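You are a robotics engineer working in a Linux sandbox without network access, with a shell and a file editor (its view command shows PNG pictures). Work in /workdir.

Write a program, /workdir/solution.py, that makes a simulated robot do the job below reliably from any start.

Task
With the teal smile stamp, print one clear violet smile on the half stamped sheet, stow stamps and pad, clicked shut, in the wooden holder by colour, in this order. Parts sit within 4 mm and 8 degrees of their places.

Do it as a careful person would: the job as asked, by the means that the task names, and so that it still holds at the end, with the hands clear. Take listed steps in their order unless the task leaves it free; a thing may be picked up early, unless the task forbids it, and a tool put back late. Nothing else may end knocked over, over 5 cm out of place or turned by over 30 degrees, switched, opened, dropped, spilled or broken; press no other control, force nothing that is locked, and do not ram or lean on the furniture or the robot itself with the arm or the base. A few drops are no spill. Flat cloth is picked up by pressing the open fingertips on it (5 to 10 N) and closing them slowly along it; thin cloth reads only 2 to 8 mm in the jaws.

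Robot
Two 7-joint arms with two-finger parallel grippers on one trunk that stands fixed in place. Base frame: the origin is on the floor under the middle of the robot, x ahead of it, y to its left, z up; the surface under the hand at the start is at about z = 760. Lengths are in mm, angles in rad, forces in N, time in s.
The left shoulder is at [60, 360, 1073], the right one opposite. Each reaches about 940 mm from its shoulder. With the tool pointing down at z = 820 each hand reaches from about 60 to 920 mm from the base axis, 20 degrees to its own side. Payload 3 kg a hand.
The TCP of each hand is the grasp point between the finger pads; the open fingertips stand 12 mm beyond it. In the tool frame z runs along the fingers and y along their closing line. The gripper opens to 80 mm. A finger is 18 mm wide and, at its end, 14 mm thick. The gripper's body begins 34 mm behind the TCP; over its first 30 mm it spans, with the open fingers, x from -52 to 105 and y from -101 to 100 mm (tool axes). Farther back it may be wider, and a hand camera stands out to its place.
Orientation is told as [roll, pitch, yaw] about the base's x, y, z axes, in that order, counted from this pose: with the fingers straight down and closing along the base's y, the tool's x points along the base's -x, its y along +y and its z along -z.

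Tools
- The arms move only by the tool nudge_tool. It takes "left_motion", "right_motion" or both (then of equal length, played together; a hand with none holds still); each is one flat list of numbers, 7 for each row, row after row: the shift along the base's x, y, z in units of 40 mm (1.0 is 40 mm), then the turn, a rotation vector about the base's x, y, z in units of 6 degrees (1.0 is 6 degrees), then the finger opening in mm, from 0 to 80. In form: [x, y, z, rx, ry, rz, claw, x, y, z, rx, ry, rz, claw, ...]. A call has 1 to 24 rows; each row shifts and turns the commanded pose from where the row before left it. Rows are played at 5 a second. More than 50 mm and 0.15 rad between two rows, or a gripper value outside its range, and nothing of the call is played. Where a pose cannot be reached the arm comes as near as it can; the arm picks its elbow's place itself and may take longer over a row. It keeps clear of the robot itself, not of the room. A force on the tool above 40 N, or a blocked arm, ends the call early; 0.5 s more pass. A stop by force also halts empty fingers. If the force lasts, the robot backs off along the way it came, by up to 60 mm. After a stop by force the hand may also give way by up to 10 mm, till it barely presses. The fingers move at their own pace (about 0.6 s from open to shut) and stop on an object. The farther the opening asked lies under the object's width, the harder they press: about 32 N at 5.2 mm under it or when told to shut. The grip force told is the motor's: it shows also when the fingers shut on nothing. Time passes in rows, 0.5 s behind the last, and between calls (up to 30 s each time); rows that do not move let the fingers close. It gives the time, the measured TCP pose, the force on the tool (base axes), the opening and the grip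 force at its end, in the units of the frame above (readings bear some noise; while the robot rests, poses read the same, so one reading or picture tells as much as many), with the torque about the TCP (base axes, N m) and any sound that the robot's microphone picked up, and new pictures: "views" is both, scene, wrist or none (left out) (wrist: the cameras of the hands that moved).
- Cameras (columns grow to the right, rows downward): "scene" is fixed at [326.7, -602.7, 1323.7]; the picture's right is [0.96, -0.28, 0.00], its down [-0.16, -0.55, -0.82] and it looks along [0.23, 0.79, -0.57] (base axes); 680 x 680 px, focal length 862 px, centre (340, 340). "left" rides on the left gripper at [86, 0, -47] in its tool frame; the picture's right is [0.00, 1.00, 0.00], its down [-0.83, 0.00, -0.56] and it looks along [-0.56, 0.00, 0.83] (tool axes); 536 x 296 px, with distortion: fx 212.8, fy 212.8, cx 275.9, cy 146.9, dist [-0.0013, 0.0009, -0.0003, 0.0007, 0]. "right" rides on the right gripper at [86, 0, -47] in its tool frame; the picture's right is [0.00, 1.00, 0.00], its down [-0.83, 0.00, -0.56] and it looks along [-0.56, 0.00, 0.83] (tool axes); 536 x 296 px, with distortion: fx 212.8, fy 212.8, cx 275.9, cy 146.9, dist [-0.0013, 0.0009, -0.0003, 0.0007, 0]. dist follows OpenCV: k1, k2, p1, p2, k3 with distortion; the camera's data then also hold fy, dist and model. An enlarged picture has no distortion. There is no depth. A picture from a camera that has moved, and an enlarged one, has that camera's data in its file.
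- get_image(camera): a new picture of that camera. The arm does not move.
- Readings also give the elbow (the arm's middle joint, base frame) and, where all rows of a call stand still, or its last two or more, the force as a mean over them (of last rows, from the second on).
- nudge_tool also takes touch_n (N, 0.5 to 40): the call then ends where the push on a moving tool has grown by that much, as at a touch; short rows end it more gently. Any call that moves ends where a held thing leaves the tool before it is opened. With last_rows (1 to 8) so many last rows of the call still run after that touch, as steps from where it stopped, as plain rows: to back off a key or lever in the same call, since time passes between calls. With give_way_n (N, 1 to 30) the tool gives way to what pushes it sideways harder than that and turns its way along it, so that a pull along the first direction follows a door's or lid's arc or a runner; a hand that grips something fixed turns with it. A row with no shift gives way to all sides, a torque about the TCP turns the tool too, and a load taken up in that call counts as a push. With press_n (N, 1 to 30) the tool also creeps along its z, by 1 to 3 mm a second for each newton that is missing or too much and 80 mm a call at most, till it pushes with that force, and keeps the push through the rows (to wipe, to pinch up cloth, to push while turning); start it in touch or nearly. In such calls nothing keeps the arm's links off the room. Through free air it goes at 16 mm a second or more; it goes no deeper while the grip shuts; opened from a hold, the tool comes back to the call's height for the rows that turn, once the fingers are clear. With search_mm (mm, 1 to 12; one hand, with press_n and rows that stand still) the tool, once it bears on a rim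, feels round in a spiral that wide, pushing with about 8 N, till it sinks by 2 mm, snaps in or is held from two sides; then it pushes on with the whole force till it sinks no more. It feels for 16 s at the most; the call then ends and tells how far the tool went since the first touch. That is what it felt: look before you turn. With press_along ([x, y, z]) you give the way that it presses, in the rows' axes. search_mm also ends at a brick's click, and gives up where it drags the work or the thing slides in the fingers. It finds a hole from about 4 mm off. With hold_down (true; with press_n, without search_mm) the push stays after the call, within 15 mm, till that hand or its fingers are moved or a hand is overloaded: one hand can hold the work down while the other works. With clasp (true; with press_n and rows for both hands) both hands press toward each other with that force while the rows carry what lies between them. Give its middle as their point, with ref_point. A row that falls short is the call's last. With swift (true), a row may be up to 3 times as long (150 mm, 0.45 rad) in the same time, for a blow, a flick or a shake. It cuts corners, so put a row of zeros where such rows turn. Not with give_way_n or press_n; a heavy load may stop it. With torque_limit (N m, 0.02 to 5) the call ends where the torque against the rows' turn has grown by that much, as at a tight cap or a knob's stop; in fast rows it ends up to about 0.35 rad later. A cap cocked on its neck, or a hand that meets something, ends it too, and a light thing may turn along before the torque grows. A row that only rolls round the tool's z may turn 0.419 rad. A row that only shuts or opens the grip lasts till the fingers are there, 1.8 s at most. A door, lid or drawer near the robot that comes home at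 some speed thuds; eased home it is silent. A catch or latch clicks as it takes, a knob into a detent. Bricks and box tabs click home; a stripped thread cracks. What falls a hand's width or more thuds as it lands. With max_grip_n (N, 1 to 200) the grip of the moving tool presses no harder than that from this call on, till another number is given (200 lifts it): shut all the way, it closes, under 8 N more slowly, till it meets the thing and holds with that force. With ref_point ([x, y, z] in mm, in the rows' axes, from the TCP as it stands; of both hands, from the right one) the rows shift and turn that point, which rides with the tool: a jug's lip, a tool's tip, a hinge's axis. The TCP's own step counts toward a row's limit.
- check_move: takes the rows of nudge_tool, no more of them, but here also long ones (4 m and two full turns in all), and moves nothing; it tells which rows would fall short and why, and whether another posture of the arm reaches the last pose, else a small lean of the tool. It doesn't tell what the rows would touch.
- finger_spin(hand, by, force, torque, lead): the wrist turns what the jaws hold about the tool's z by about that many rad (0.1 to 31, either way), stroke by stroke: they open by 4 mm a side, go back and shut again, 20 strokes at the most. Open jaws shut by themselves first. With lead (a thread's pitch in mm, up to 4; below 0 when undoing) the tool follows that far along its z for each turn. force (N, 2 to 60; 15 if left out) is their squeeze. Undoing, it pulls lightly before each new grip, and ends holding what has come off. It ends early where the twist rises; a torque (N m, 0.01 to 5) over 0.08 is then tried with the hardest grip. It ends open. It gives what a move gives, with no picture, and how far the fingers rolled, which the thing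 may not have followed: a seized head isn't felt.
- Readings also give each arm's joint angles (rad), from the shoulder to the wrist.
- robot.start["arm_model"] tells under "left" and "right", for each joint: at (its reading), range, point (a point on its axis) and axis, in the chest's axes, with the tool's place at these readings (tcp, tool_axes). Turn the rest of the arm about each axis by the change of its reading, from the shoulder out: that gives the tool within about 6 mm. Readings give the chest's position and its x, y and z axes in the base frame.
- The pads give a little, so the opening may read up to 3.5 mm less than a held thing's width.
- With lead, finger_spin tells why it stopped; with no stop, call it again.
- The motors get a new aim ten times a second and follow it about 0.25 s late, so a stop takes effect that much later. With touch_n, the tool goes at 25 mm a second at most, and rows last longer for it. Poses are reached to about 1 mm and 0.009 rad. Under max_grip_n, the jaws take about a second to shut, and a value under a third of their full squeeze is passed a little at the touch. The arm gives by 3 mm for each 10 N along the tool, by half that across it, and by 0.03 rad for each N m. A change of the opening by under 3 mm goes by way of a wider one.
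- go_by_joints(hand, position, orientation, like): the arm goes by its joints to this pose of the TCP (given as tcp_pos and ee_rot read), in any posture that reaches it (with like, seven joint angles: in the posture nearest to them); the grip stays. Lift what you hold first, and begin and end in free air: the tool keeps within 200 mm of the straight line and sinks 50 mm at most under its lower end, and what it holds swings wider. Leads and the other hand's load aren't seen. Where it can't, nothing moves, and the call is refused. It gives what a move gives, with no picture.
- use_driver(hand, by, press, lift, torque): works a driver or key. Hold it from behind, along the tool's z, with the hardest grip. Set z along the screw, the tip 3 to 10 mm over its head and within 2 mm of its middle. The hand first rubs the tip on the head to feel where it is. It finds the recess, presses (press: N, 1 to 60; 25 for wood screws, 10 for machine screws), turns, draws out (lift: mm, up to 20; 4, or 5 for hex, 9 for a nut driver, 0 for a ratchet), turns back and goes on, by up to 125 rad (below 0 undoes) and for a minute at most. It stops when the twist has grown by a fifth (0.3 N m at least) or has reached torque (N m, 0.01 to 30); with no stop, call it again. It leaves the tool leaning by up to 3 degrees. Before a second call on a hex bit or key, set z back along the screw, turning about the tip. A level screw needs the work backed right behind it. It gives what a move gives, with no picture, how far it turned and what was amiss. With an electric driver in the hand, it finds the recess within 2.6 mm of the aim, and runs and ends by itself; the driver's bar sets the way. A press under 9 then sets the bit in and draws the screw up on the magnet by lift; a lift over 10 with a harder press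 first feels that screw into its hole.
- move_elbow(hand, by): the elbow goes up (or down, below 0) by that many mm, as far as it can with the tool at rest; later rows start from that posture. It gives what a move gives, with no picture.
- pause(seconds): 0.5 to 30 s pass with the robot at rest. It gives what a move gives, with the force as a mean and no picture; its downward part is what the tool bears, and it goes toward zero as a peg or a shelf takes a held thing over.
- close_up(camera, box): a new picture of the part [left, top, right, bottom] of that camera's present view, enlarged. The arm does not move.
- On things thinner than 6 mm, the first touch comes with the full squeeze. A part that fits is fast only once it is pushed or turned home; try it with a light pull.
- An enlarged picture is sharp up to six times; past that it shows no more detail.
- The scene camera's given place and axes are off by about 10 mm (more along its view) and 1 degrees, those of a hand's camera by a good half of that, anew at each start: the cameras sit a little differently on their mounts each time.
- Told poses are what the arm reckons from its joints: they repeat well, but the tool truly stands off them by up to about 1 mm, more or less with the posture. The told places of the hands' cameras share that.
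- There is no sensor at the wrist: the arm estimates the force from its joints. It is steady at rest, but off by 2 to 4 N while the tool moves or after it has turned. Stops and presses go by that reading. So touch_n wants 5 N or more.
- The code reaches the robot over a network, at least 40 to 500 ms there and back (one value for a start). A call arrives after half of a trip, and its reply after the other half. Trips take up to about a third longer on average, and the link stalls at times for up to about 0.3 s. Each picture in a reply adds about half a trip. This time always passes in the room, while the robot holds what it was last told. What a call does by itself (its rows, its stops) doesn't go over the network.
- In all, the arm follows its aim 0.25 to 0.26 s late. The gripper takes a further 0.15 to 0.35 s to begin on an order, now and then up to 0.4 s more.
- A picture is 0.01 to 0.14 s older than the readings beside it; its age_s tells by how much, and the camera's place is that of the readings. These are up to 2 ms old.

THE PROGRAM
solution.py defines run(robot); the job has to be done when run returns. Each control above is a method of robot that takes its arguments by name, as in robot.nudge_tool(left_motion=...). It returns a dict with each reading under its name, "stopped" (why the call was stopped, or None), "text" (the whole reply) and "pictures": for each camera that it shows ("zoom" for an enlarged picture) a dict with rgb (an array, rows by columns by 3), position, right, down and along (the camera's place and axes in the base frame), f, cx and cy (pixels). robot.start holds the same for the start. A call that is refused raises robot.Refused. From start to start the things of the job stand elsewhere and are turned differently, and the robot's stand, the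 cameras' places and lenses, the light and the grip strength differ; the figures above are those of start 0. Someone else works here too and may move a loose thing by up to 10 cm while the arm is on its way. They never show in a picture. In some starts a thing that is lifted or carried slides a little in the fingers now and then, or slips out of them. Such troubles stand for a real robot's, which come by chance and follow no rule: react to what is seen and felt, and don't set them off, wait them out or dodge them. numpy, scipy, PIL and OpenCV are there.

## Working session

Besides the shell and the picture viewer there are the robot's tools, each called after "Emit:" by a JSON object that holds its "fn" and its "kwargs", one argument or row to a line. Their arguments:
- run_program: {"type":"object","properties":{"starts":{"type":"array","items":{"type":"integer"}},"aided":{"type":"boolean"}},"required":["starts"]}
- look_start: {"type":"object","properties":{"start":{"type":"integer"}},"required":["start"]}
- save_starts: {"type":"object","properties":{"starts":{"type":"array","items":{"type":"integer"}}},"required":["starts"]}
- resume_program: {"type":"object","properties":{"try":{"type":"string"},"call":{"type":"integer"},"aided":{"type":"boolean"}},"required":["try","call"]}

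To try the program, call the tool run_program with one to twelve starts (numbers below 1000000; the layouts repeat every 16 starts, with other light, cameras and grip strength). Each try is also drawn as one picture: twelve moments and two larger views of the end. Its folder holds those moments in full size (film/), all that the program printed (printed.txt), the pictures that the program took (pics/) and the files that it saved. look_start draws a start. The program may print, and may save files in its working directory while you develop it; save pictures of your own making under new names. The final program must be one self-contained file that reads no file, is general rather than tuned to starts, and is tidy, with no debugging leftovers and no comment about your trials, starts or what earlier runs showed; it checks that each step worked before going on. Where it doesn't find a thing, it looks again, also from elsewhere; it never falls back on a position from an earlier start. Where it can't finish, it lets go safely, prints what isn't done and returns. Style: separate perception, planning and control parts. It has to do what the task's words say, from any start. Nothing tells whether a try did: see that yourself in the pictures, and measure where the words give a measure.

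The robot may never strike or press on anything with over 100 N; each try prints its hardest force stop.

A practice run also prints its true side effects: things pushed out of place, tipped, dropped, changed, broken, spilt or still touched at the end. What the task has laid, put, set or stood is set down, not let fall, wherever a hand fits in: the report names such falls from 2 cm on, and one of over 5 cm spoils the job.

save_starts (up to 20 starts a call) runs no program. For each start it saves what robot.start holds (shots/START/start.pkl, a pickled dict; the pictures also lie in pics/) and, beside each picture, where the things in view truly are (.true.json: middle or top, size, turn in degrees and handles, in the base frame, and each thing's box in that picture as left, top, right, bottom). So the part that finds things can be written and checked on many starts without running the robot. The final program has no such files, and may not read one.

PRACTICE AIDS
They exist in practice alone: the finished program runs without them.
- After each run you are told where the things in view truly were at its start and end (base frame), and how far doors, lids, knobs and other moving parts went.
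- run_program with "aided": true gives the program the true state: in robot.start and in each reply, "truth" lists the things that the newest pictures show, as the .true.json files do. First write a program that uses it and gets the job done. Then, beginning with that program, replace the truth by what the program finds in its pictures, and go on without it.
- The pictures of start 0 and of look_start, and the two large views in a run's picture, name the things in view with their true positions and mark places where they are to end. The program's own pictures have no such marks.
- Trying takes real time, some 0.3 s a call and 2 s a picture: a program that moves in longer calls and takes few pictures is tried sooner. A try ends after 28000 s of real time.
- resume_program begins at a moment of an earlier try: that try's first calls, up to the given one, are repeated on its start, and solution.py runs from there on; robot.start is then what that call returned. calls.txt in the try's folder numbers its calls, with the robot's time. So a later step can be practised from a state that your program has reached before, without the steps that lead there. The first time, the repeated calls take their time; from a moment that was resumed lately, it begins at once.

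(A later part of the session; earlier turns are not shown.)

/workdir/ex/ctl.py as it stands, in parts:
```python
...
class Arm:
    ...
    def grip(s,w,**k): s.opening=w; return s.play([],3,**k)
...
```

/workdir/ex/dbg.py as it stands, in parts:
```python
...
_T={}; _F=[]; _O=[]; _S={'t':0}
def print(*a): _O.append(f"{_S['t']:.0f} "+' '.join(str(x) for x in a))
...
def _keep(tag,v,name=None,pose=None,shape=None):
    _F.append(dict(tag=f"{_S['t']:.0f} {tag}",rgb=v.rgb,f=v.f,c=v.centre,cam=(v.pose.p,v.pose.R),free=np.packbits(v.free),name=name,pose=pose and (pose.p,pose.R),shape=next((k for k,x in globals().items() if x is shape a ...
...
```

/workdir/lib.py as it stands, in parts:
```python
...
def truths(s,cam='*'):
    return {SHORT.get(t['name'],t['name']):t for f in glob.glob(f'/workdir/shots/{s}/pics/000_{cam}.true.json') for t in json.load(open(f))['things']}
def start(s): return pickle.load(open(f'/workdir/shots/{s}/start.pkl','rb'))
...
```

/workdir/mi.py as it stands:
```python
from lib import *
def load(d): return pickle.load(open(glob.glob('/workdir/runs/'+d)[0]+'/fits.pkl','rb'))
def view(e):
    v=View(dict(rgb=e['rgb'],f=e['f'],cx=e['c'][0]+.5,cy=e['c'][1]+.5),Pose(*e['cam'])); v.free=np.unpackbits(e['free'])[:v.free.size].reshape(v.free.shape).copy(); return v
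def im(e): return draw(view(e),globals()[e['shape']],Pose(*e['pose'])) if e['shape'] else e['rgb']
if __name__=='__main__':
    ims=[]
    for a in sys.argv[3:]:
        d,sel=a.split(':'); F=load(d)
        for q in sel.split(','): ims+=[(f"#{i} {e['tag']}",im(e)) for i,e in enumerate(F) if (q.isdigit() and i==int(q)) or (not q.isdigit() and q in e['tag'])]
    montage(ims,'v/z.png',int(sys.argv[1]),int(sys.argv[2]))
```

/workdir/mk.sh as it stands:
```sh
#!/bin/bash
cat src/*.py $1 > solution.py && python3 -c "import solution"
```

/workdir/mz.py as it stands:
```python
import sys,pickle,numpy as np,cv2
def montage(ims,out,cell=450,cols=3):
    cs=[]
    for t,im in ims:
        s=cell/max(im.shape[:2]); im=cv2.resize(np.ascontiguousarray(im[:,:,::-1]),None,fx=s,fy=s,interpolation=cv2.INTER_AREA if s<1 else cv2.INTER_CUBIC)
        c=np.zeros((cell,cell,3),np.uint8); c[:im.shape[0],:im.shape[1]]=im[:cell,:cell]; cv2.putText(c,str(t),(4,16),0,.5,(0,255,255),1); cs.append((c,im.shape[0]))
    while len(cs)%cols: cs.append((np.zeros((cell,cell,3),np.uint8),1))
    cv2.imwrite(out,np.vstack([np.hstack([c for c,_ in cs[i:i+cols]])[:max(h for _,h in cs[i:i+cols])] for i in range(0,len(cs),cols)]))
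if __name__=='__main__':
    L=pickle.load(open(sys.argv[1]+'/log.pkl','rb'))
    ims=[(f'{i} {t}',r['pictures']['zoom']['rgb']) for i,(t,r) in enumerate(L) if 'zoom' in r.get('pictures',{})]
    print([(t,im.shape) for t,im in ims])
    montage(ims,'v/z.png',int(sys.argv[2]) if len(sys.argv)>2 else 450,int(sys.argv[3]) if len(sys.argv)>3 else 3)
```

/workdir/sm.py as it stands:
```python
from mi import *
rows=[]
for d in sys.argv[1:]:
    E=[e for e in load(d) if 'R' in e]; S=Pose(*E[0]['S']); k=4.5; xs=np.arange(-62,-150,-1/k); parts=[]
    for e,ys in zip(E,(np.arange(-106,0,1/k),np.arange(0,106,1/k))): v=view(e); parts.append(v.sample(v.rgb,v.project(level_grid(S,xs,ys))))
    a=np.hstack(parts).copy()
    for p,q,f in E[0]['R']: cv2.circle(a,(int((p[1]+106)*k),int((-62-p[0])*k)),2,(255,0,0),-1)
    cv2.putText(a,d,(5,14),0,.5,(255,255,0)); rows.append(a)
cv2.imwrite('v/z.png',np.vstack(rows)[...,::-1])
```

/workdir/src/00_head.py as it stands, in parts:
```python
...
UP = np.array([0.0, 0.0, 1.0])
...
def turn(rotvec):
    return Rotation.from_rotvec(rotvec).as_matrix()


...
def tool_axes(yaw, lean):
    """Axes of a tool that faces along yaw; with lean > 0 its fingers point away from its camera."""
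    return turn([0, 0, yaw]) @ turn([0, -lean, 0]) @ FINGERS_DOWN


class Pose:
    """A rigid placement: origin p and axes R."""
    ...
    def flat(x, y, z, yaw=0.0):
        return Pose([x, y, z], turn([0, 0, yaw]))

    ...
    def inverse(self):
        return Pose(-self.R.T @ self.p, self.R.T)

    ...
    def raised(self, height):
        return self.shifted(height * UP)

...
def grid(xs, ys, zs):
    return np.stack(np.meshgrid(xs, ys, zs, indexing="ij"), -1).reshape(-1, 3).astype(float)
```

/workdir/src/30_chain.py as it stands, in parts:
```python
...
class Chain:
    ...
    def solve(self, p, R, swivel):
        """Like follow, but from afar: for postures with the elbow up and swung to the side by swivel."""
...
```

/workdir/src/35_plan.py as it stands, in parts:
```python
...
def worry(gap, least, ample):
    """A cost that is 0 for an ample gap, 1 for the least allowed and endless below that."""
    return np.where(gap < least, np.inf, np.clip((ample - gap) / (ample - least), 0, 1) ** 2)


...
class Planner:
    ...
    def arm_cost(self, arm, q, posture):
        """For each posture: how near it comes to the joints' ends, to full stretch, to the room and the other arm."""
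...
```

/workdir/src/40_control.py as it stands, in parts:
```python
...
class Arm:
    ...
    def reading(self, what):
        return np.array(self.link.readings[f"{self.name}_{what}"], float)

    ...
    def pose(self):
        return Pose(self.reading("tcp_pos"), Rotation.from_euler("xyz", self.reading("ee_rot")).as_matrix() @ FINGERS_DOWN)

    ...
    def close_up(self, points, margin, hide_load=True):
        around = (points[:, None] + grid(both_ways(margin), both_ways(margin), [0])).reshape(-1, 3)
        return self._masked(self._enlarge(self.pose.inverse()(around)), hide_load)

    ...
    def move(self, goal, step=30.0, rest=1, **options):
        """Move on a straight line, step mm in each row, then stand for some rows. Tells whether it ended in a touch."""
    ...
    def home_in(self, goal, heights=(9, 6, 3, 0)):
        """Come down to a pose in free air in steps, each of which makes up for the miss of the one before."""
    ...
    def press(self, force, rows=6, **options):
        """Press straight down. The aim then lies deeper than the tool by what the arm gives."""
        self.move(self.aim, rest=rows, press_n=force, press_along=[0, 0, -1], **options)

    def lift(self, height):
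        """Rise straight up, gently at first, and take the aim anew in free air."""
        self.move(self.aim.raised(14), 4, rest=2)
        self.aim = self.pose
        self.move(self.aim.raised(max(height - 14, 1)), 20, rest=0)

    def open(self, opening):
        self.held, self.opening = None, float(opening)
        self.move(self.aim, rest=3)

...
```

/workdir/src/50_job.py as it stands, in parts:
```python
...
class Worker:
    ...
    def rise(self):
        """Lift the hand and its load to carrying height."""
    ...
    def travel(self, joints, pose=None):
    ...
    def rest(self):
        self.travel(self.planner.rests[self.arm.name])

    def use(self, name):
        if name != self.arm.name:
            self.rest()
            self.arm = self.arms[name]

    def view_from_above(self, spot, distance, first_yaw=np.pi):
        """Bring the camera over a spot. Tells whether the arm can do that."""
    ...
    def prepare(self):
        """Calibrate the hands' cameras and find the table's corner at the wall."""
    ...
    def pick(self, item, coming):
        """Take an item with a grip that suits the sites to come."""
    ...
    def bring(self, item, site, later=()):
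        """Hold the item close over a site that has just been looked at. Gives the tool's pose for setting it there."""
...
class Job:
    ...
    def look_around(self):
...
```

```bash
cd /workdir && cat lib.py t7.py; cat ex/e7.py | tail -22
```

```text
import pickle,json,glob,sys,time
for f in sorted(glob.glob('/workdir/src/*.py')): exec(compile(open(f).read(),f,'exec'))
from mz import montage
SHORT={'teal smile stamp':'Ts','pink wink stamp':'Ps','cream heart stamp':'Cs','cover of the teal stamp':'Tc','cover of the pink stamp':'Pc','cover of the cream stamp':'Cc','violet ink pad':'pad','lid of the violet ink pad':'lid','wooden stamp holder':'hold','half stamped sheet':'sheet'}
STARTS=list(range(16))+list(range(100,116))
def truths(s,cam='*'):
    return {SHORT.get(t['name'],t['name']):t for f in glob.glob(f'/workdir/shots/{s}/pics/000_{cam}.true.json') for t in json.load(open(f))['things']}
def start(s): return pickle.load(open(f'/workdir/shots/{s}/start.pkl','rb'))
def tpose(T,k): t=T[k]; return Pose.flat(*t['centre'][:2],760,np.radians(t['yaw']-(90 if k in('pad','lid') else 0)))
def draw(view,shape,pose,im=None,col=(255,0,0),k=1):
    im=cv2.resize(view.rgb,None,fx=k,fy=k,interpolation=2) if im is None else im
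    for u in view.trace(shape,pose)[1]: cv2.circle(im,tuple(np.round(((u+.5)*k-.5)*16).astype(int).tolist()),12,col,-1,cv2.LINE_AA,4)
    return im
from t4 import *
def world(s):
    d=start(s); T=truths(s); T['sheet']['yaw']=7
    th={k:Thing(k,LK[k]) for k in LK}
    for k in th: th[k].pose=tpose(T,k)
    room=Room(list(th.values())); room.corner=Pose(th['sheet'].pose.p+[-180,587,0])
    ch={h:Chain(d['arm_model'][h],Pose(d['chest position'])) for h in('left','right')}
    P=Planner(ch,{h:tool(d,h).inverse()@camera_pose(d['pictures'][h]) for h in ch},room)
    return d,th,P
def lean(grip): return int(round(np.degrees(np.arcsin(grip.inverse().R[0,2])))),int(grip.inverse().p[0])
if __name__=='__main__':
  for s in map(int,sys.argv[1:]):
    d,th,P=world(s); t0=time.time(); H=th['hold']; busy='right'; out=[]; Q=dict(P.rests)
    def do(t,grips,sites):
        r=P.choose_grip(t,grips,sites,busy)
        if r is None: out.append(f'{t.name} NONE'); return
        arm,g,n=r; V=[P.visit(arm,t,g,x) for x in sites[:n]]; ro=''; keep=t.pose
        for v,x in zip(V,sites):
            if x.loaded: t.pose=None
            R=P.route(P.hand(arm,x.opening,g(t.shape.hull) if x.loaded else NOTHING),Q[arm],v.joints); ro+='X' if R is None else str(len(R)); Q[arm]=P.chains[arm].follow(v.joints[None],v.hover.p[None],v.hover.R[None],6)[0][0]
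        out.append(f"{t.name} {arm[0]}{lean(g)} {'' if n==len(sites) else 'RELAY'}{[round(float(v.cost),1) for v in V]} {ro}".replace(', ',','))
    for c,k in zip(COLOURS,'TPC'):
        t=th[k+'s']; S=[Site(t,turned(t.pose,0),0,36,False)]
        if k=='T': S+=[Site(th['pad'],turned(th['pad'].pose.raised(11.4),0),0,18,True),Site(None,turned(th['sheet'].pose@Pose([-100,0,0]),0),0,18,True)]
        S+=[Site(th[k+'c'],turned(th[k+'c'].pose.raised(2),0),0,18,True),Site(H,turned(H.pose@RINGS[c].raised(2),0),0,30,True)]
        do(t,stamp_grips(),S); t.pose=H.pose@RINGS[c]; t.looks=stamp_looks(c,True); th[k+'c'].pose=None
    t=th['lid']; do(t,lid_grips(),[Site(t,turned(t.pose,np.pi),0,72,False),Site(th['pad'],turned(th['pad'].pose@LID_SEAT,np.pi),0,59,True),Site(H,[f@LID_SEAT for f in turned(H.pose@FRAME,np.pi)],0,68,True)])
    print(s,' | '.join(out),round(time.time()-t0))
def _do(arm,how):
    if how=='a': _rows(arm,[-9,0,30,0])
    elif how=='b': _rows(arm,[-9,0,0,0,30,0])
    elif how=='c': _rows(arm,[10,0,0,-19,0,30,0])
    else: arm.press(how,rows=5); arm.move(arm.aim.raised(30),30,rest=2); arm.aim=arm.pose
def _run(robot):
    job=Job(robot); job.look_around(); w=job.worker; st=job.stamps['teal']; st.grips=st.grips[:1]
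    plan=PLAN(round(robot.start['left_tcp_pos'][0]))
    tool,_=w.bring(st,job.ink_site,[job.print_site]); arm=w.arm; off=tool.p-(tool@arm.grip).p; R=[]
    try:
      for x,y,f in plan:
        tool=Pose(np.r_[_T['pad']['centre'][:2],771.4]+off,tool.R)
        arm.move(tool.raised(25),45,rest=0); arm.move(tool.raised(4),10); arm.press(10,rows=4); arm.move(arm.aim.raised(30),30,rest=2); arm.aim=arm.pose
        S,c0=_sheet(); t=Pose(S([x,y,0])+off,tool.R)
        if np.linalg.norm(S.p-job.sheet.pose.p)>70: break
        arm.move(t.raised(30),45,rest=0); arm.home_in(t.raised(5),(6,0)); a=S.inverse()(arm.pose.p-off)[:2]; _do(arm,f)
        b=_sheet()[0].inverse()(S([*a,0]))[:2]; R.append((a,b,f))
        if np.linalg.norm(b-a)>1.2: print('   moved',x,y,f,'->',np.round(b,1))
        if _sheet()[1][:,2].max()>765: arm.move(arm.aim.raised(40),10,rest=20); print('   stuck',_sheet()[1][:,2].max())
    except Trouble as t: print(t)
    w.view_from_above(_sheet()[0]([-90,0,0]),280,np.pi); S=_sheet()[0]
    for y in(-52,52): _keep('smile',arm.close_up(S(grid([-150,-60],[y-55,y+55],[0])),2)); _F[-1].update(R=R,S=(S.p,S.R))
```

```bash
cd /workdir && cat > t11.py <<'E'
from lib import *
for s in range(16):
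    T=truths(s); d=start(s)
    print(s,round(d['left_tcp_pos'][0]),'sheet',T['sheet']['centre'][:2],'pad',T['pad']['centre'][:2],'Ts',T['Ts']['centre'][:2],'lid',T['lid']['centre'][:2],'hold',T['hold']['centre'][:2], d['chest position'][2])
print(truths(0)['sheet'])
E
python3 t11.py
```

```text
0 427 sheet [623.0, -241.0] pad [518.0, -92.0] Ts [705.0, 24.0] lid [692.0, -47.0] hold [682.0, 191.0] 1073.0
1 465 sheet [723.0, -391.0] pad [658.0, -233.0] Ts [789.0, -122.0] lid [798.0, -207.0] hold [762.0, 31.0] 1073.2
2 432 sheet [673.0, -241.0] pad [645.0, -65.0] Ts [741.0, 19.0] lid [798.0, -73.0] hold [685.0, 187.0] 1073.0
3 402 sheet [673.0, -441.0] pad [636.0, -260.0] Ts [805.0, -163.0] lid [809.0, -253.0] hold [736.0, 10.0] 1073.1
4 402 sheet [673.0, -441.0] pad [608.0, -252.0] Ts [748.0, -116.0] lid [820.0, -262.0] hold [738.0, 39.0] 1073.0
5 404 sheet [673.0, -241.0] pad [614.0, -74.0] Ts [774.0, 39.0] lid [762.0, -59.0] hold [726.0, 191.0] 1072.9
6 416 sheet [673.0, -241.0] pad [583.0, -57.0] Ts [732.0, 11.0] lid [786.0, -68.0] hold [763.0, 157.0] 1073.0
7 382 sheet [673.0, -341.0] pad [607.0, -150.0] Ts [754.0, -72.0] lid [812.0, -150.0] hold [717.0, 141.0] 1072.8
8 409 sheet [623.0, -191.0] pad [573.0, 3.0] Ts [771.0, 66.0] lid [754.0, -6.0] hold [677.0, 186.0] 1073.0
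9 376 sheet [673.0, -341.0] pad [589.0, -144.0] Ts [749.0, -72.0] lid [735.0, -144.0] hold [754.0, 50.0] 1072.9
10 426 sheet [673.0, -241.0] pad [633.0, -59.0] Ts [741.0, 37.0] lid [789.0, -59.0] hold [694.0, 162.0] 1073.1
11 462 sheet [673.0, -341.0] pad [571.0, -167.0] Ts [751.0, -72.0] lid [745.0, -166.0] hold [781.0, 81.0] 1073.1
12 409 sheet [623.0, -91.0] pad [553.0, 96.0] Ts [732.0, 208.0] lid [723.0, 112.0] hold [710.0, 343.0] 1073.1
13 415 sheet [673.0, -291.0] pad [585.0, -112.0] Ts [738.0, -3.0] lid [744.0, -122.0] hold [782.0, 127.0] 1072.8
14 417 sheet [673.0, -241.0] pad [618.0, -58.0] Ts [776.0, 24.0] lid [745.0, -68.0] hold [739.0, 178.0] 1073.2
15 338 sheet [623.0, -241.0] pad [577.0, -68.0] Ts [697.0, 23.0] lid [734.0, -78.0] hold [701.0, 230.0] 1072.9
{'name': 'half stamped sheet', 'centre': [623.0, -241.0, 760.0], 'corners': [[784.0, -327.0, 760.0], [758.0, -119.0, 761.0], [463.0, -155.0, 760.0], [489.0, -364.0, 760.0]], 'top_z': 761.0, 'own_corners': [[463.0, -155.0, 760.0], [489.0, -364.0, 760.0], [784.0, -327.0, 760.0], [758.0, -119.0, 761.0]], 'lies_open': 1.0, 'box': [0, 83, 140, 204]}
```

```bash
cd /workdir && cat > ex/e11.py <<'E'
def _sheet():
    t=_T['sheet']; c=np.array(t['own_corners'],float); a=(c[2]+c[3]-c[0]-c[1]); b=c[0]+c[3]-c[1]-c[2]; a=a*297+np.array([b[1],-b[0],0])*210; return Pose.flat(*c.mean(0)[:2],760,np.arctan2(a[1],a[0])),c
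def _goto(w,pose):
    P=w.planner; n=w.arm.name; sw=P.SWIVELS; q,po,miss=P.chains[n].solve(np.tile(pose.p,(5,1)),np.tile(pose.R,(5,1,1)),sw)
    c=P.arm_cost(n,q,po)+worry(-miss,-.3,-.1)+sw**2; print('   goto',n,np.round(c,1)); w.travel(q[c.argmin()],pose)
def _run(robot):
    mode,plan=PLAN(round(robot.start['left_tcp_pos'][0]))
    job=Job(robot); job.look_around(); w=job.worker; st=job.stamps['teal']; st.grips=st.grips[:1]; w.check_grip=lambda: True
    if mode=='low': st.grips=[(0,Pose(15*UP,tool_axes(0,0)).inverse())]; st.opening=42; st.widths=(18,28)
    if mode=='hold':
        v=w.planner.visit; w.planner.visit=lambda a,*k: v(a,*k) if a=='left' else None
    job.spots=np.array([[-100.,50,0]]); w.pick(st,[job.ink_site,job.print_site]); tool,_=w.bring(st,job.ink_site); arm=w.arm; R=[]
    if mode=='hold':
        tool=Pose(tool.p,tool_axes(-np.pi/2,0)); w.rise(); _goto(w,tool.raised(70))
        w.arm=o=w.arms['right']; o.open(50); S=_sheet()[0]; h=Pose(S([-100,-88,13]),tool_axes(S.yaw+np.pi/2,np.radians(8)))
        _goto(w,h.raised(80)); o.move(h.raised(5),15,rest=2); o.press(15,rows=10,hold_down=True); print('   hold',np.round(o.pose.p-h.p,1),o.reading('ft_force'),np.round(_sheet()[0].p-S.p,1)); w.arm=arm
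    R0=turn((tool@arm.grip).yaw*UP)
    try:
      for i,(x,y,rx,ry,f) in enumerate(plan):
        t=Pose(np.r_[_T['pad']['centre'][:2],771.4],R0)@arm.grip.inverse()
        arm.move(t.raised(16),45,rest=0); arm.move(t.raised(-4.5),4,rest=0); arm.move(t.raised(16),20,rest=0)
        S,c0=_sheet(); t=Pose(S([x,y,0]),turn(np.radians([rx,ry,0]))@R0)@arm.grip.inverse()
        if np.linalg.norm(S.p-job.sheet.pose.p)>100 or _T['teal stamp']['tilt']>5: break
        arm.move(t.raised(26),45,rest=0); arm.home_in(t.raised(4),(6,0)); at=arm.pose@arm.grip; a=S.inverse()(at.p)[:2]; tt=_T['teal stamp']['tilt']
        arm.press(f,rows=5); L=f"F {arm.reading('ft_force')[2]:.0f} z {arm.pose.p[2]-t.p[2]:.1f} tilt {tt}>{_T['teal stamp']['tilt']}"
        arm.move(arm.aim.raised(30),18,rest=2); arm.aim=arm.pose
        b=_sheet()[0].inverse()(S([*a,0]))[:2]; R.append((a,b,f))
        print('   dab',np.round(np.degrees(np.cross(UP,at.R[:,2]))[:2],1),L,*(('moved',np.round(b-a,1)) if np.linalg.norm(b-a)>.7 else ()),w.arms['right'].reading('ft_force') if mode=='hold' else '')
        if _sheet()[1][:,2].max()>765: arm.move(arm.aim.raised(50),10,rest=10); print('   stuck',_sheet()[1][:,2].max())
    except Trouble as t: print(t)
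    if mode=='hold': w.rise(); w.arm=o; o.lift(80); w.rest(); w.arm=arm
    w.view_from_above(_sheet()[0]([-90,0,0]),280,np.pi); S=_sheet()[0]
    for y in(-52,52): _keep('smile',arm.close_up(S(grid([-150,-60],[y-55,y+55],[0])),2)); _F[-1].update(R=R,S=(S.p,S.R))
E
cat > ex/p.py <<'E'
def PLAN(k):
    T=[(a*u,a*v) for a in(.7,1.2,2) for u,v in((1,0),(-1,0),(0,1),(0,-1))]
    if k==409: return 'hold',[(x,y,*t,8) for (x,y),t in zip([(x,y) for y in(88,66,44) for x in(-72,-93,-114,-135)],T)]
    return 'low',[(x,y,*t,8) for (x,y),t in zip([(x,y) for x in(-83,-115) for y in (-70,-42,-14,14,42,70)],T)]
E
./mk.sh "ex/dbg.py ex/e11.py ex/p.py"
```

```text
(no output)
```

Emit:
{"fn": "run_program", "kwargs": {
  "starts": [12,6],
  "aided": true
}}

```text
start 12: the program ran to its end; ended at 30 s after 36 calls; force stops 0; side effects: none; picture: runs/028_start12/film.png
truly, at the start (base frame, mm): teal smile stamp middle [732.0, 208.0, 780.0], turned 91.0 degrees; half stamped sheet middle [623.0, -91.0, 760.0], its own corners [[463.0, -5.0, 760.0], [489.0, -214.0, 760.0], [784.0, -177.0, 760.0], [758.0, 31.0, 761.0]], 100% lying open; wooden stamp holder middle [710.0, 343.0, 774.0], turned -148.0 degrees; violet ink pad middle [553.0, 96.0, 766.0], turned -98.0 degrees; cover of the teal stamp middle [528.0, 169.0, 763.0], turned -170.0 degrees; cover of the pink stamp middle [497.0, 273.0, 763.0], turned -142.0 degrees; cover of the cream stamp middle [552.0, 271.0, 763.0], turned 29.0 degrees; lid of the violet ink pad middle [723.0, 112.0, 766.0], turned -89.0 degrees; pink wink stamp middle [625.0, 195.0, 780.0], turned -13.0 degrees; cream heart stamp middle [880.0, 224.0, 780.0], turned 102.0 degrees
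truly, at the end (base frame, mm): teal smile stamp middle [732.0, 208.0, 780.0], turned 91.0 degrees; half stamped sheet middle [623.0, -91.0, 760.0], its own corners [[463.0, -5.0, 760.0], [489.0, -214.0, 760.0], [784.0, -177.0, 760.0], [758.0, 31.0, 761.0]], 100% lying open; wooden stamp holder middle [710.0, 343.0, 774.0], turned -148.0 degrees; violet ink pad middle [553.0, 96.0, 766.0], turned -98.0 degrees; cover of the teal stamp middle [528.0, 169.0, 763.0], turned -170.0 degrees; cover of the pink stamp middle [497.0, 273.0, 763.0], turned -142.0 degrees; cover of the cream stamp middle [552.0, 271.0, 763.0], turned 29.0 degrees; lid of the violet ink pad middle [723.0, 112.0, 766.0], turned -89.0 degrees; pink wink stamp middle [625.0, 195.0, 780.0], turned -13.0 degrees; cream heart stamp middle [880.0, 224.0, 780.0], turned 102.0 degrees
29 !! CRASH Traceback (most recent call last):
  File "solution.py", line 1589, in run
    try: _run(robot)
         ~~~~^^^^^^^
  File "solution.py", | 29 cpu 4

start 6: the program ran to its end; ended at 65 s after 52 calls; force stops 0; side effects: stamped sheet was pushed out of place; teal stamp is still touched; picture: runs/028_start6/film.png
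truly, at the start (base frame, mm): teal smile stamp middle [732.0, 11.0, 780.0], turned -92.0 degrees; half stamped sheet middle [673.0, -241.0, 760.0], its own corners [[513.0, -155.0, 760.0], [539.0, -364.0, 760.0], [834.0, -327.0, 760.0], [808.0, -119.0, 761.0]], 100% lying open; wooden stamp holder middle [763.0, 157.0, 774.0], turned -47.0 degrees; violet ink pad middle [583.0, -57.0, 766.0], turned -92.0 degrees; cover of the teal stamp middle [568.0, 40.0, 763.0], turned -104.0 degrees; cover of the pink stamp middle [586.0, 256.0, 763.0], turned 118.0 degrees; cover of the cream stamp middle [595.0, 121.0, 763.0], turned -109.0 degrees; lid of the violet ink pad middle [786.0, -68.0, 766.0], turned -105.0 degrees; pink wink stamp middle [669.0, 25.0, 780.0], turned -5.0 degrees; cream heart stamp middle [828.0, 12.0, 780.0], turned 94.0 degrees
truly, at the end (base frame, mm): teal smile stamp middle [527.0, -65.0, 970.0], turned 57.0 degrees; half stamped sheet middle [515.0, -105.0, 875.0], its own corners [[615.0, -225.0, 938.0], [607.0, -33.0, 952.0], [472.0, 38.0, 790.0], [569.0, -144.0, 760.0]], 41% lying open; wooden stamp holder middle [763.0, 157.0, 774.0], turned -47.0 degrees; violet ink pad middle [581.0, -11.0, 766.0], turned -90.0 degrees; cover of the teal stamp middle [564.0, 40.0, 763.0], turned -101.0 degrees; cover of the pink stamp middle [586.0, 256.0, 763.0], turned 118.0 degrees; cover of the cream stamp middle [595.0, 121.0, 763.0], turned -109.0 degrees; lid of the violet ink pad middle [801.0, -35.0, 766.0], turned -135.0 degrees; pink wink stamp middle [629.0, 98.0, 771.0], turned -76.0 degrees; cream heart stamp middle [828.0, 12.0, 780.0], turned 94.0 degrees
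64 cpu 5
```

```bash
cd /workdir && tail -n +14 runs/028_start6/out.txt | cut -c1-200; tail -22 runs/028_start12/out.txt | cut -c1-200
```

```text
8    #11 see sheet [674.7, -244.0, 760.0] [-0.0, 0.0, 7.4] d 0.5 sup 0.91 seen 0.86 col 1.00 ([673.0, -241.0, 760.0], None, None)
8    #12 see sheet [674.7, -243.9, 760.0] [-0.0, 0.0, 7.4] d 0.1 sup 0.90 seen 0.85 col 1.00 ([673.0, -241.0, 760.0], None, None)
8    grip teal stamp ('right', 0, [0.0, 0.0, 15.0], 3)
22    #13 see teal stamp [732.1, 10.6, 760.0] [0.0, -0.0, 0.2] d 1.6 sup 0.98 seen 1.00 col 1.00 ([732.0, 11.0, 780.0], -92.0, 0)
37    #15 see pad [581.6, -56.6, 760.0] [-0.0, -0.0, 179.1] d 3.1 sup 0.80 seen 1.00 col 0.93 ([583.0, -57.0, 766.0], -92.0, 0)
51    press 8 [600.5, -321.2, 774.8] [0.2, 0.5, 8.7] ([600.0, -321.0, 780.0], -103.0, 0)
53    dab [0.5 0.2] F 9 z -0.2 tilt 1>0 moved [3.9 9.6] 
64 cpu 5
18    #17 NOT cream stamp [456.2, -69.7, 760.0] [0.0, -0.0, 0.3] d 6.3 sup 0.18 seen 1.00 col 0.64 ([880.0, 224.0, 780.0], 102.0, 0)
18    #18 NOT cream stamp [454.7, -160.9, 760.0] [-0.0, -0.0, 0.3] d 3.5 sup 0.15 seen 0.91 col 1.00 ([880.0, 224.0, 780.0], 102.0, 0)
18    #19 NOT cream stamp [455.5, 97.8, 760.0] [0.0, -0.0, 0.3] d 7.2 sup 0.13 seen 0.93 col 0.64 ([880.0, 224.0, 780.0], 102.0, 0)
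18    #20 NOT cream stamp [606.0, -42.0, 760.0] [-0.0, -0.0, 0.3] d 7.8 sup 0.15 seen 1.00 col 0.84 ([880.0, 224.0, 780.0], 102.0, 0)
29    #23 NOT cream stamp [452.5, 67.3, 760.0] [0.0, 0.0, 0.3] d 8.9 sup 0.17 seen 1.00 col 0.83 ([880.0, 224.0, 780.0], 102.0, 0)
29    #24 NOT cream stamp [521.7, -6.4, 760.0] [0.0, -0.0, 0.3] d 8.7 sup 0.06 seen 0.84 col 0.95 ([880.0, 224.0, 780.0], 102.0, 0)
29    #25 NOT cream stamp [769.3, 215.6, 760.0] [0.0, -0.0, 0.3] d 6.9 sup 0.00 seen 0.84 col 1.00 ([880.0, 224.0, 780.0], 102.0, 0)
29 !! CRASH Traceback (most recent call last):
  File "solution.py", line 1589, in run
    try: _run(robot)
         ~~~~^^^^^^^
  File "solution.py", line 1601, in _run
    job=Job(robot); job.look_around(); w=job.worker; st=job.stamps['teal']; st.grips=st.grips[:1]; w.check_grip=lambda: True
                    ~~~~~~~~~~~~~~~^^
  File "solution.py", line 1444, in look_around
    worker.survey(self.things)
    ~~~~~~~~~~~~~^^^^^^^^^^^^^
  File "solution.py", line 1299, in survey
    raise Trouble("not found: " + ", ".join(missing))
<run_path>.Trouble: not found: cream stamp

29 cpu 4
```

View /workdir/runs/028_start6/film.png

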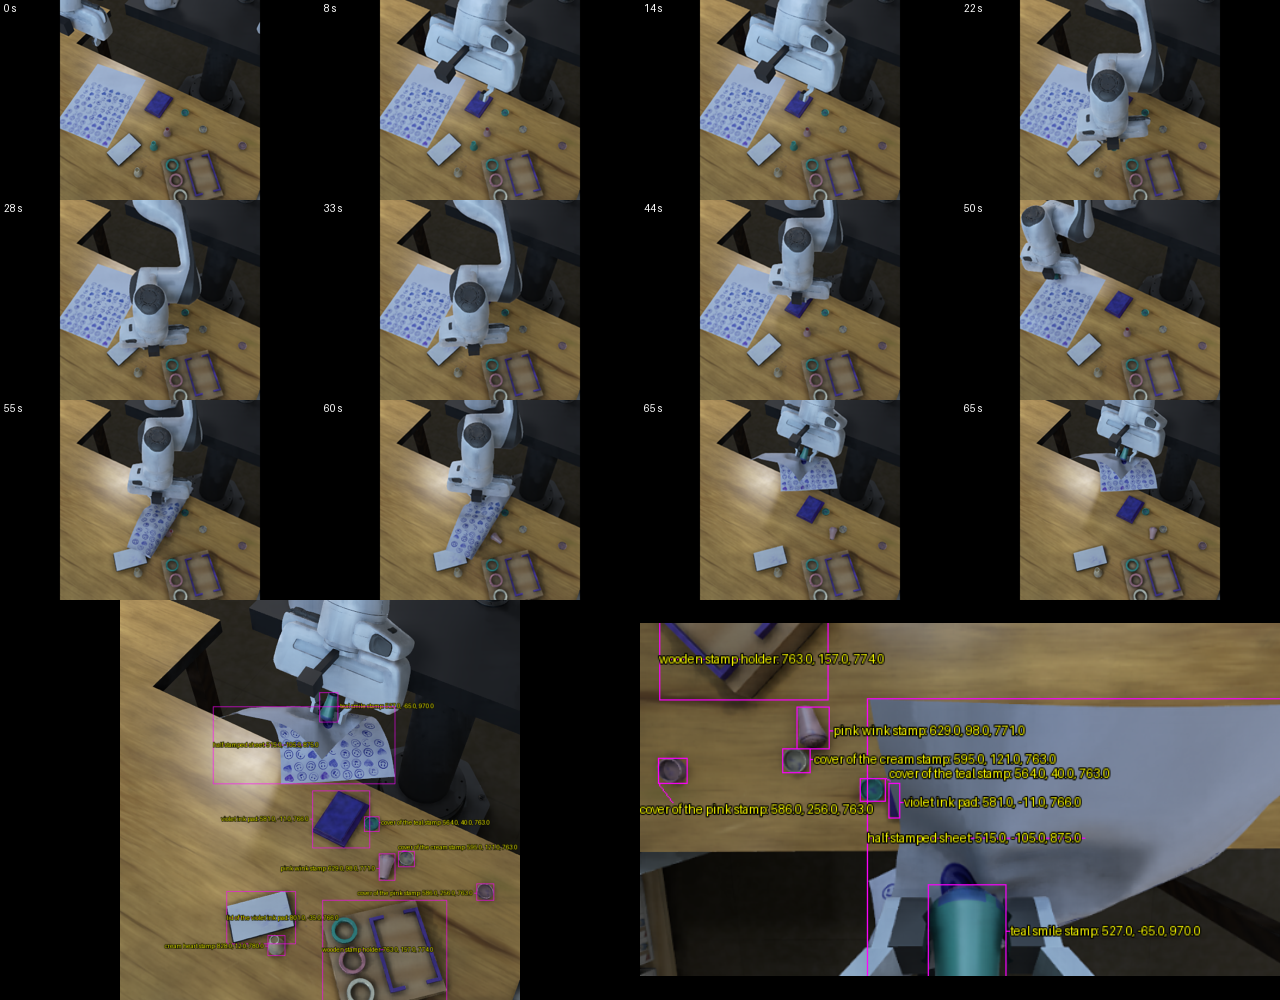

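```bash
cd /workdir && python3 - <<'E'
s=open('ex/e11.py').read()
s=s.replace("job=Job(robot); job.look_around(); w=job.worker;","job=Job(robot); w=job.worker; w.prepare(); w.use('right'); w.use('left'); w.use=lambda n:None; job.look_around();")
open('ex/e11.py','w').write(s)
E
./mk.sh "ex/dbg.py ex/e11.py ex/p.py"
```

```text
(no output)
```

Emit:
{"fn": "run_program", "kwargs": {
  "starts": [12,8],
  "aided": true
}}

```text
start 12: the program ran to its end; ended at 54 s after 51 calls; force stops 0; side effects: none; picture: runs/029_start12/film.png
truly, at the start (base frame, mm): teal smile stamp middle [732.0, 208.0, 780.0], turned 91.0 degrees; half stamped sheet middle [623.0, -91.0, 760.0], its own corners [[463.0, -5.0, 760.0], [489.0, -214.0, 760.0], [784.0, -177.0, 760.0], [758.0, 31.0, 761.0]], 100% lying open; wooden stamp holder middle [710.0, 343.0, 774.0], turned -148.0 degrees; violet ink pad middle [553.0, 96.0, 766.0], turned -98.0 degrees; cover of the teal stamp middle [528.0, 169.0, 763.0], turned -170.0 degrees; cover of the pink stamp middle [497.0, 273.0, 763.0], turned -142.0 degrees; cover of the cream stamp middle [552.0, 271.0, 763.0], turned 29.0 degrees; lid of the violet ink pad middle [723.0, 112.0, 766.0], turned -89.0 degrees; pink wink stamp middle [625.0, 195.0, 780.0], turned -13.0 degrees; cream heart stamp middle [880.0, 224.0, 780.0], turned 102.0 degrees
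truly, at the end (base frame, mm): teal smile stamp middle [732.0, 208.0, 780.0], turned 91.0 degrees; half stamped sheet middle [623.0, -91.0, 760.0], its own corners [[463.0, -5.0, 760.0], [489.0, -214.0, 760.0], [784.0, -177.0, 760.0], [758.0, 31.0, 761.0]], 100% lying open; wooden stamp holder middle [710.0, 343.0, 774.0], turned -148.0 degrees; violet ink pad middle [553.0, 96.0, 766.0], turned -98.0 degrees; cover of the teal stamp middle [528.0, 169.0, 763.0], turned -170.0 degrees; cover of the pink stamp middle [497.0, 273.0, 763.0], turned -142.0 degrees; cover of the cream stamp middle [552.0, 271.0, 763.0], turned 29.0 degrees; lid of the violet ink pad middle [723.0, 112.0, 766.0], turned -89.0 degrees; pink wink stamp middle [625.0, 195.0, 780.0], turned -13.0 degrees; cream heart stamp middle [880.0, 224.0, 780.0], turned 102.0 degrees
53 !! CRASH Traceback (most recent call last):
  File "solution.py", line 1589, in run
    try: _run(robot)
         ~~~~^^^^^^^
  File "solution.py", | 53 cpu 4

start 8: the program ran to its end; ended at 109 s after 87 calls; force stops 0; side effects: none; picture: runs/029_start8/film.png
truly, at the start (base frame, mm): teal smile stamp middle [771.0, 66.0, 780.0], turned -151.0 degrees; half stamped sheet middle [623.0, -191.0, 760.0], its own corners [[463.0, -105.0, 760.0], [489.0, -314.0, 760.0], [784.0, -277.0, 760.0], [758.0, -69.0, 761.0]], 100% lying open; wooden stamp holder middle [677.0, 186.0, 774.0], turned -92.0 degrees; violet ink pad middle [573.0, 3.0, 766.0], turned -96.0 degrees; cover of the teal stamp middle [513.0, 88.0, 763.0], turned -110.0 degrees; cover of the pink stamp middle [490.0, 243.0, 763.0], turned -123.0 degrees; cover of the cream stamp middle [510.0, 160.0, 763.0], turned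 -11.0 degrees; lid of the violet ink pad middle [754.0, -6.0, 766.0], turned -81.0 degrees; pink wink stamp middle [638.0, 68.0, 780.0], turned -4.0 degrees; cream heart stamp middle [859.0, 185.0, 780.0], turned 56.0 degrees
truly, at the end (base frame, mm): teal smile stamp middle [528.0, -107.0, 780.0], turned 140.0 degrees; half stamped sheet middle [624.0, -192.0, 760.0], its own corners [[464.0, -105.0, 760.0], [489.0, -314.0, 760.0], [784.0, -279.0, 760.0], [759.0, -71.0, 761.0]], 100% lying open; wooden stamp holder middle [677.0, 186.0, 774.0], turned -92.0 degrees; violet ink pad middle [574.0, 2.0, 766.0], turned -96.0 degrees; cover of the teal stamp middle [513.0, 88.0, 763.0], turned -110.0 degrees; cover of the pink stamp middle [490.0, 243.0, 763.0], turned -123.0 degrees; cover of the cream stamp middle [510.0, 160.0, 763.0], turned -11.0 degrees; lid of the violet ink pad middle [754.0, -6.0, 766.0], turned -81.0 degrees; pink wink stamp middle [638.0, 68.0, 780.0], turned -4.0 degrees; cream heart stamp middle [859.0, 185.0, 780.0], turned 56.0 degrees
95 !! STOP nudge_tool stopped in row 3 (left hand): the held thing left the tool; the commanded pose is now the measured one | 96 the teal stamp slipped out of the fingers | 109 cpu 5
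```

```bash
cd /workdir && for s in 12 8; do grep -vE "see|NOT|press|mount|corner" runs/029_start$s/out.txt | cut -c1-160; done; python3 sm.py 029_start12 029_start8
```

```text
53 !! CRASH Traceback (most recent call last):
  File "solution.py", line 1589, in run
    try: _run(robot)
         ~~~~^^^^^^^
  File "solution.py", line 1601, in _run
    job=Job(robot); w=job.worker; w.prepare(); w.use('right'); w.use('left'); w.use=lambda n:None; job.look_around(); st=job.stamps['teal']; st.grips=st.grips[:
                                                                                                   ~~~~~~~~~~~~~~~^^
  File "solution.py", line 1444, in look_around
    worker.survey(self.things)
    ~~~~~~~~~~~~~^^^^^^^^^^^^^
  File "solution.py", line 1299, in survey
    raise Trouble("not found: " + ", ".join(missing))
<run_path>.Trouble: not found: cream stamp

53 cpu 4
37    grip teal stamp ('left', 0, [0.0, 0.0, 31.0], 3)
64    goto left [0.  0.2 0.2 0.8 0.8]
67    goto right [0.  0.2 0.2 0.8 0.8]
76    hold [ 0.5 -0.   1.4] [-1.   3.4  9.7] [1. 0. 0.]
88    dab [ 0.5 -0. ] F 6 z 3.7 tilt 1>1 moved [-0.9  0.2] [-2.   5.7 15.2]
95 !! STOP nudge_tool stopped in row 3 (left hand): the held thing left the tool; the commanded pose is now the measured one
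96 the teal stamp slipped out of the fingers
109 cpu 5Traceback (most recent call last):
  File "/workdir/sm.py", line 4, in <module>
    E=[e for e in load(d) if 'R' in e]; S=Pose(*E[0]['S']); k=4.5; xs=np.arange(-62,-150,-1/k); parts=[]
                                                ~^^^
IndexError: list index out of range
```

```bash
cd /workdir && grep -E "cream stamp|corner" runs/029_start12/out.txt | cut -c1-120 | head -30; python3 mi.py 536 2 '029_start12:wide'
```

```text
0    corner ([441.3, 499.3, 760.0], [0.0, -0.0, 0.3])
12    corner None
12    #7 NOT cream stamp [557.5, 266.1, 760.0] [0.0, 0.0, 0.3] d 3.8 sup 0.24 seen 1.00 col 0.93 ([880.0, 224.0, 780.0],
12    #8 NOT cream stamp [485.8, 488.7, 760.0] [0.0, -0.0, 0.3] d 1.9 sup 0.03 seen 1.00 col 0.79 ([880.0, 224.0, 780.0]
12    #9 NOT cream stamp [457.4, -2.3, 760.0] [0.0, -0.0, 0.3] d 9.4 sup 0.05 seen 1.00 col 0.76 ([880.0, 224.0, 780.0],
12    #10 NOT cream stamp [450.1, 151.4, 760.0] [0.0, -0.0, 0.3] d 6.0 sup 0.10 seen 1.00 col 0.79 ([880.0, 224.0, 780.0
12    #11 NOT cream stamp [935.0, 498.8, 760.0] [0.0, -0.0, 0.3] d 6.4 sup 0.01 seen 0.78 col 1.00 ([880.0, 224.0, 780.0
25    #17 NOT cream stamp [930.5, 503.1, 760.0] [0.0, -0.0, 0.3] d 11.0 sup 0.05 seen 1.00 col 1.00 ([880.0, 224.0, 780.
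25    #18 NOT cream stamp [966.4, 503.4, 760.0] [0.0, -0.0, 0.3] d 11.1 sup 0.06 seen 1.00 col 1.00 ([880.0, 224.0, 780.
25    #19 NOT cream stamp [821.1, 502.0, 760.0] [0.0, -0.0, 0.3] d 10.1 sup 0.07 seen 0.78 col 1.00 ([880.0, 224.0, 780.
25    #20 NOT cream stamp [437.7, 271.3, 760.0] [0.0, -0.0, 0.3] d 11.0 sup 0.03 seen 0.89 col 1.00 ([880.0, 224.0, 780.
28    #22 NOT cream stamp [458.9, 487.5, 760.0] [0.0, -0.0, 0.3] d 8.5 sup 0.04 seen 1.00 col 0.64 ([880.0, 224.0, 780.0
34    #24 NOT cream stamp [442.1, 121.0, 760.0] [0.0, -0.0, 0.3] d 9.4 sup 0.07 seen 1.00 col 1.00 ([880.0, 224.0, 780.0
34    #25 NOT cream stamp [460.4, -136.3, 760.0] [0.0, -0.0, 0.3] d 7.9 sup 0.04 seen 0.98 col 0.96 ([880.0, 224.0, 780.
34    #26 NOT cream stamp [455.3, -71.1, 760.0] [0.0, -0.0, 0.3] d 5.3 sup 0.11 seen 1.00 col 0.64 ([880.0, 224.0, 780.0
34    #27 NOT cream stamp [480.6, 252.2, 760.0] [0.0, 0.0, 0.3] d 4.8 sup 0.06 seen 1.00 col 1.00 ([880.0, 224.0, 780.0]
34    #28 NOT cream stamp [479.8, -270.8, 760.0] [0.0, -0.0, 0.3] d 4.2 sup 0.04 seen 0.96 col 0.91 ([880.0, 224.0, 780.
53    #32 NOT cream stamp [453.1, 12.6, 760.0] [0.0, -0.0, 0.3] d 7.6 sup 0.06 seen 1.00 col 0.90 ([880.0, 224.0, 780.0]
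53    #33 NOT cream stamp [452.1, 30.9, 760.0] [-0.0, -0.0, 0.3] d 6.5 sup 0.04 seen 1.00 col 0.79 ([880.0, 224.0, 780.0
53    #34 NOT cream stamp [544.7, 8.1, 760.0] [0.0, -0.0, 0.3] d 8.1 sup 0.09 seen 1.00 col 0.71 ([880.0, 224.0, 780.0],
<run_path>.Trouble: not found: cream stamp
```

View /workdir/v/z.png

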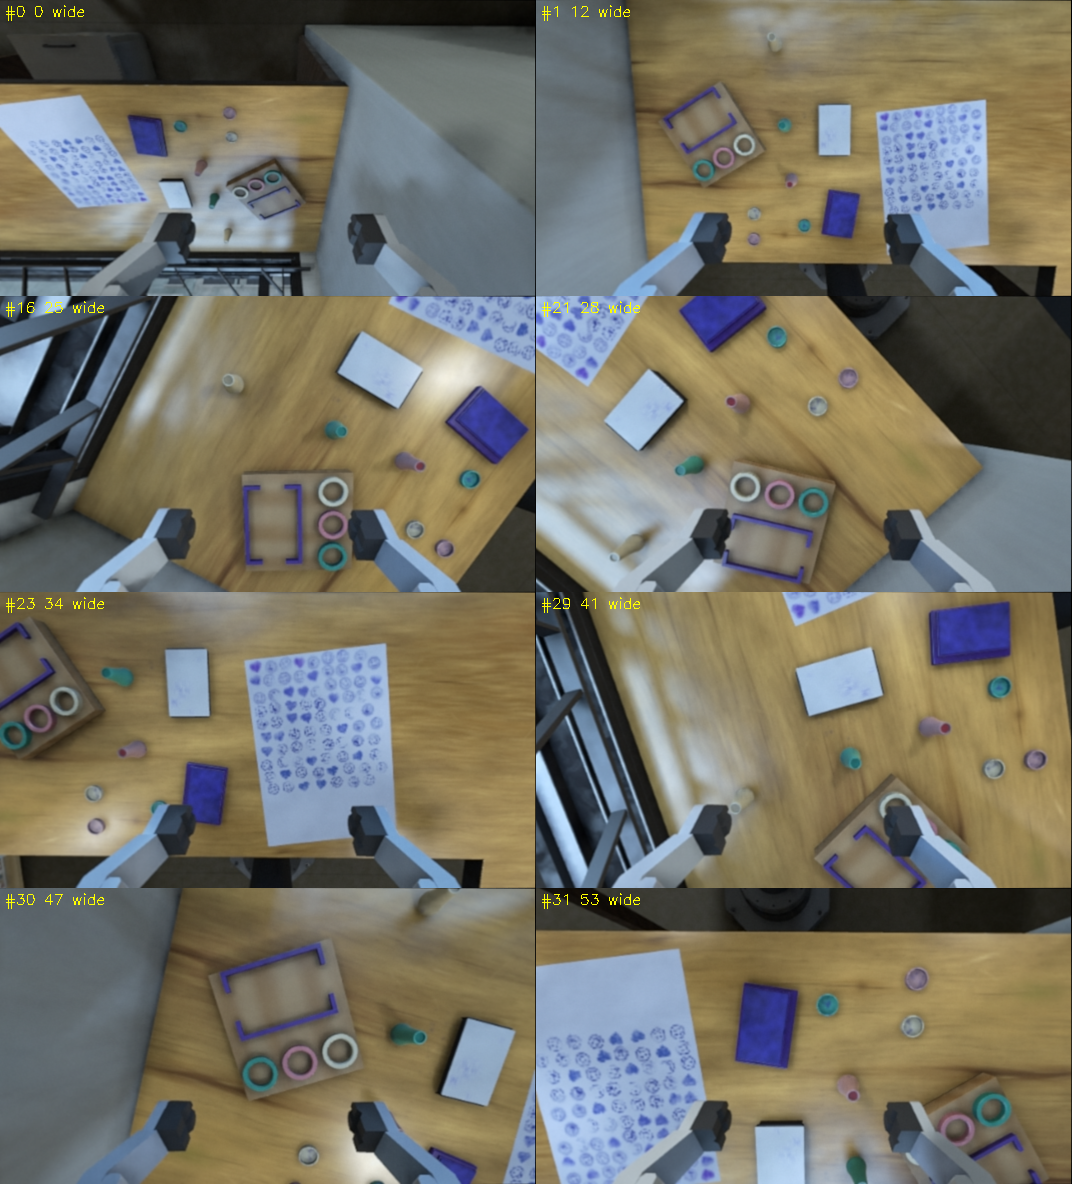

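```bash
cd /workdir && python3 - <<'E'
s=open('ex/e11.py').read()
s=s.replace("w.use=lambda n:None; job.look_around();","w.use=lambda n:None; job.things.remove(job.stamps['cream']); job.look_around();")
s=s.replace("arm.press(f,rows=5)","arm.press(f,rows=6)")
open('ex/e11.py','w').write(s)
E
sed -i 's/\*t,8)/*t,12)/g' ex/p.py; ./mk.sh "ex/dbg.py ex/e11.py ex/p.py"
```

```text
(no output)
```

Emit:
{"fn": "run_program", "kwargs": {
  "starts": [12,8],
  "aided": true
}}

```text
start 12: the program ran to its end; ended at 199 s after 133 calls; force stops 0; side effects: stamped sheet is still touched; picture: runs/030_start12/film.png
truly, at the start (base frame, mm): teal smile stamp middle [732.0, 208.0, 780.0], turned 91.0 degrees; half stamped sheet middle [623.0, -91.0, 760.0], its own corners [[463.0, -5.0, 760.0], [489.0, -214.0, 760.0], [784.0, -177.0, 760.0], [758.0, 31.0, 761.0]], 100% lying open; wooden stamp holder middle [710.0, 343.0, 774.0], turned -148.0 degrees; violet ink pad middle [553.0, 96.0, 766.0], turned -98.0 degrees; cover of the teal stamp middle [528.0, 169.0, 763.0], turned -170.0 degrees; cover of the pink stamp middle [497.0, 273.0, 763.0], turned -142.0 degrees; cover of the cream stamp middle [552.0, 271.0, 763.0], turned 29.0 degrees; lid of the violet ink pad middle [723.0, 112.0, 766.0], turned -89.0 degrees; pink wink stamp middle [625.0, 195.0, 780.0], turned -13.0 degrees; cream heart stamp middle [880.0, 224.0, 780.0], turned 102.0 degrees
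truly, at the end (base frame, mm): teal smile stamp middle [534.0, 7.0, 772.0], turned -21.0 degrees; half stamped sheet middle [625.0, -91.0, 761.0], its own corners [[468.0, -7.0, 777.0], [490.0, -213.0, 760.0], [785.0, -177.0, 760.0], [759.0, 32.0, 761.0]], 100% lying open; wooden stamp holder middle [710.0, 343.0, 774.0], turned -148.0 degrees; violet ink pad middle [559.0, 93.0, 766.0], turned -98.0 degrees; cover of the teal stamp middle [528.0, 169.0, 763.0], turned -170.0 degrees; cover of the pink stamp middle [497.0, 273.0, 763.0], turned -142.0 degrees; cover of the cream stamp middle [552.0, 271.0, 763.0], turned 29.0 degrees; lid of the violet ink pad middle [723.0, 112.0, 766.0], turned -89.0 degrees; pink wink stamp middle [625.0, 195.0, 780.0], turned -13.0 degrees; cream heart stamp middle [880.0, 224.0, 780.0], turned 102.0 degrees
197 the teal stamp slipped out of the fingers | 198 !! STOP nudge_tool stopped in row 1 (left hand): the held thing left the tool; the commanded pose is now the measured one | 199 !! CRASH Traceback (most recent call last):
  File "solution.py", line 1589, in run
    try: _run(robot)
         ~~~~^^^^^^^
  File "solution.py" | 199 cpu 4

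start 8: the program ran to its end; ended at 183 s after 126 calls; force stops 0; side effects: teal stamp is still touched; picture: runs/030_start8/film.png
truly, at the start (base frame, mm): teal smile stamp middle [771.0, 66.0, 780.0], turned -151.0 degrees; half stamped sheet middle [623.0, -191.0, 760.0], its own corners [[463.0, -105.0, 760.0], [489.0, -314.0, 760.0], [784.0, -277.0, 760.0], [758.0, -69.0, 761.0]], 100% lying open; wooden stamp holder middle [677.0, 186.0, 774.0], turned -92.0 degrees; violet ink pad middle [573.0, 3.0, 766.0], turned -96.0 degrees; cover of the teal stamp middle [513.0, 88.0, 763.0], turned -110.0 degrees; cover of the pink stamp middle [490.0, 243.0, 763.0], turned -123.0 degrees; cover of the cream stamp middle [510.0, 160.0, 763.0], turned -11.0 degrees; lid of the violet ink pad middle [754.0, -6.0, 766.0], turned -81.0 degrees; pink wink stamp middle [638.0, 68.0, 780.0], turned -4.0 degrees; cream heart stamp middle [859.0, 185.0, 780.0], turned 56.0 degrees
truly, at the end (base frame, mm): teal smile stamp middle [513.0, -198.0, 947.0], turned 65.0 degrees; half stamped sheet middle [623.0, -191.0, 761.0], its own corners [[464.0, -106.0, 762.0], [489.0, -314.0, 760.0], [783.0, -277.0, 760.0], [757.0, -69.0, 761.0]], 100% lying open; wooden stamp holder middle [677.0, 186.0, 774.0], turned -92.0 degrees; violet ink pad middle [578.0, 1.0, 766.0], turned -96.0 degrees; cover of the teal stamp middle [513.0, 88.0, 763.0], turned -110.0 degrees; cover of the pink stamp middle [490.0, 243.0, 763.0], turned -123.0 degrees; cover of the cream stamp middle [510.0, 160.0, 763.0], turned -11.0 degrees; lid of the violet ink pad middle [754.0, -6.0, 766.0], turned -81.0 degrees; pink wink stamp middle [638.0, 68.0, 780.0], turned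 -4.0 degrees; cream heart stamp middle [859.0, 185.0, 780.0], turned 56.0 degrees
169 the left arm fell short of its aim | 182 cpu 5
```

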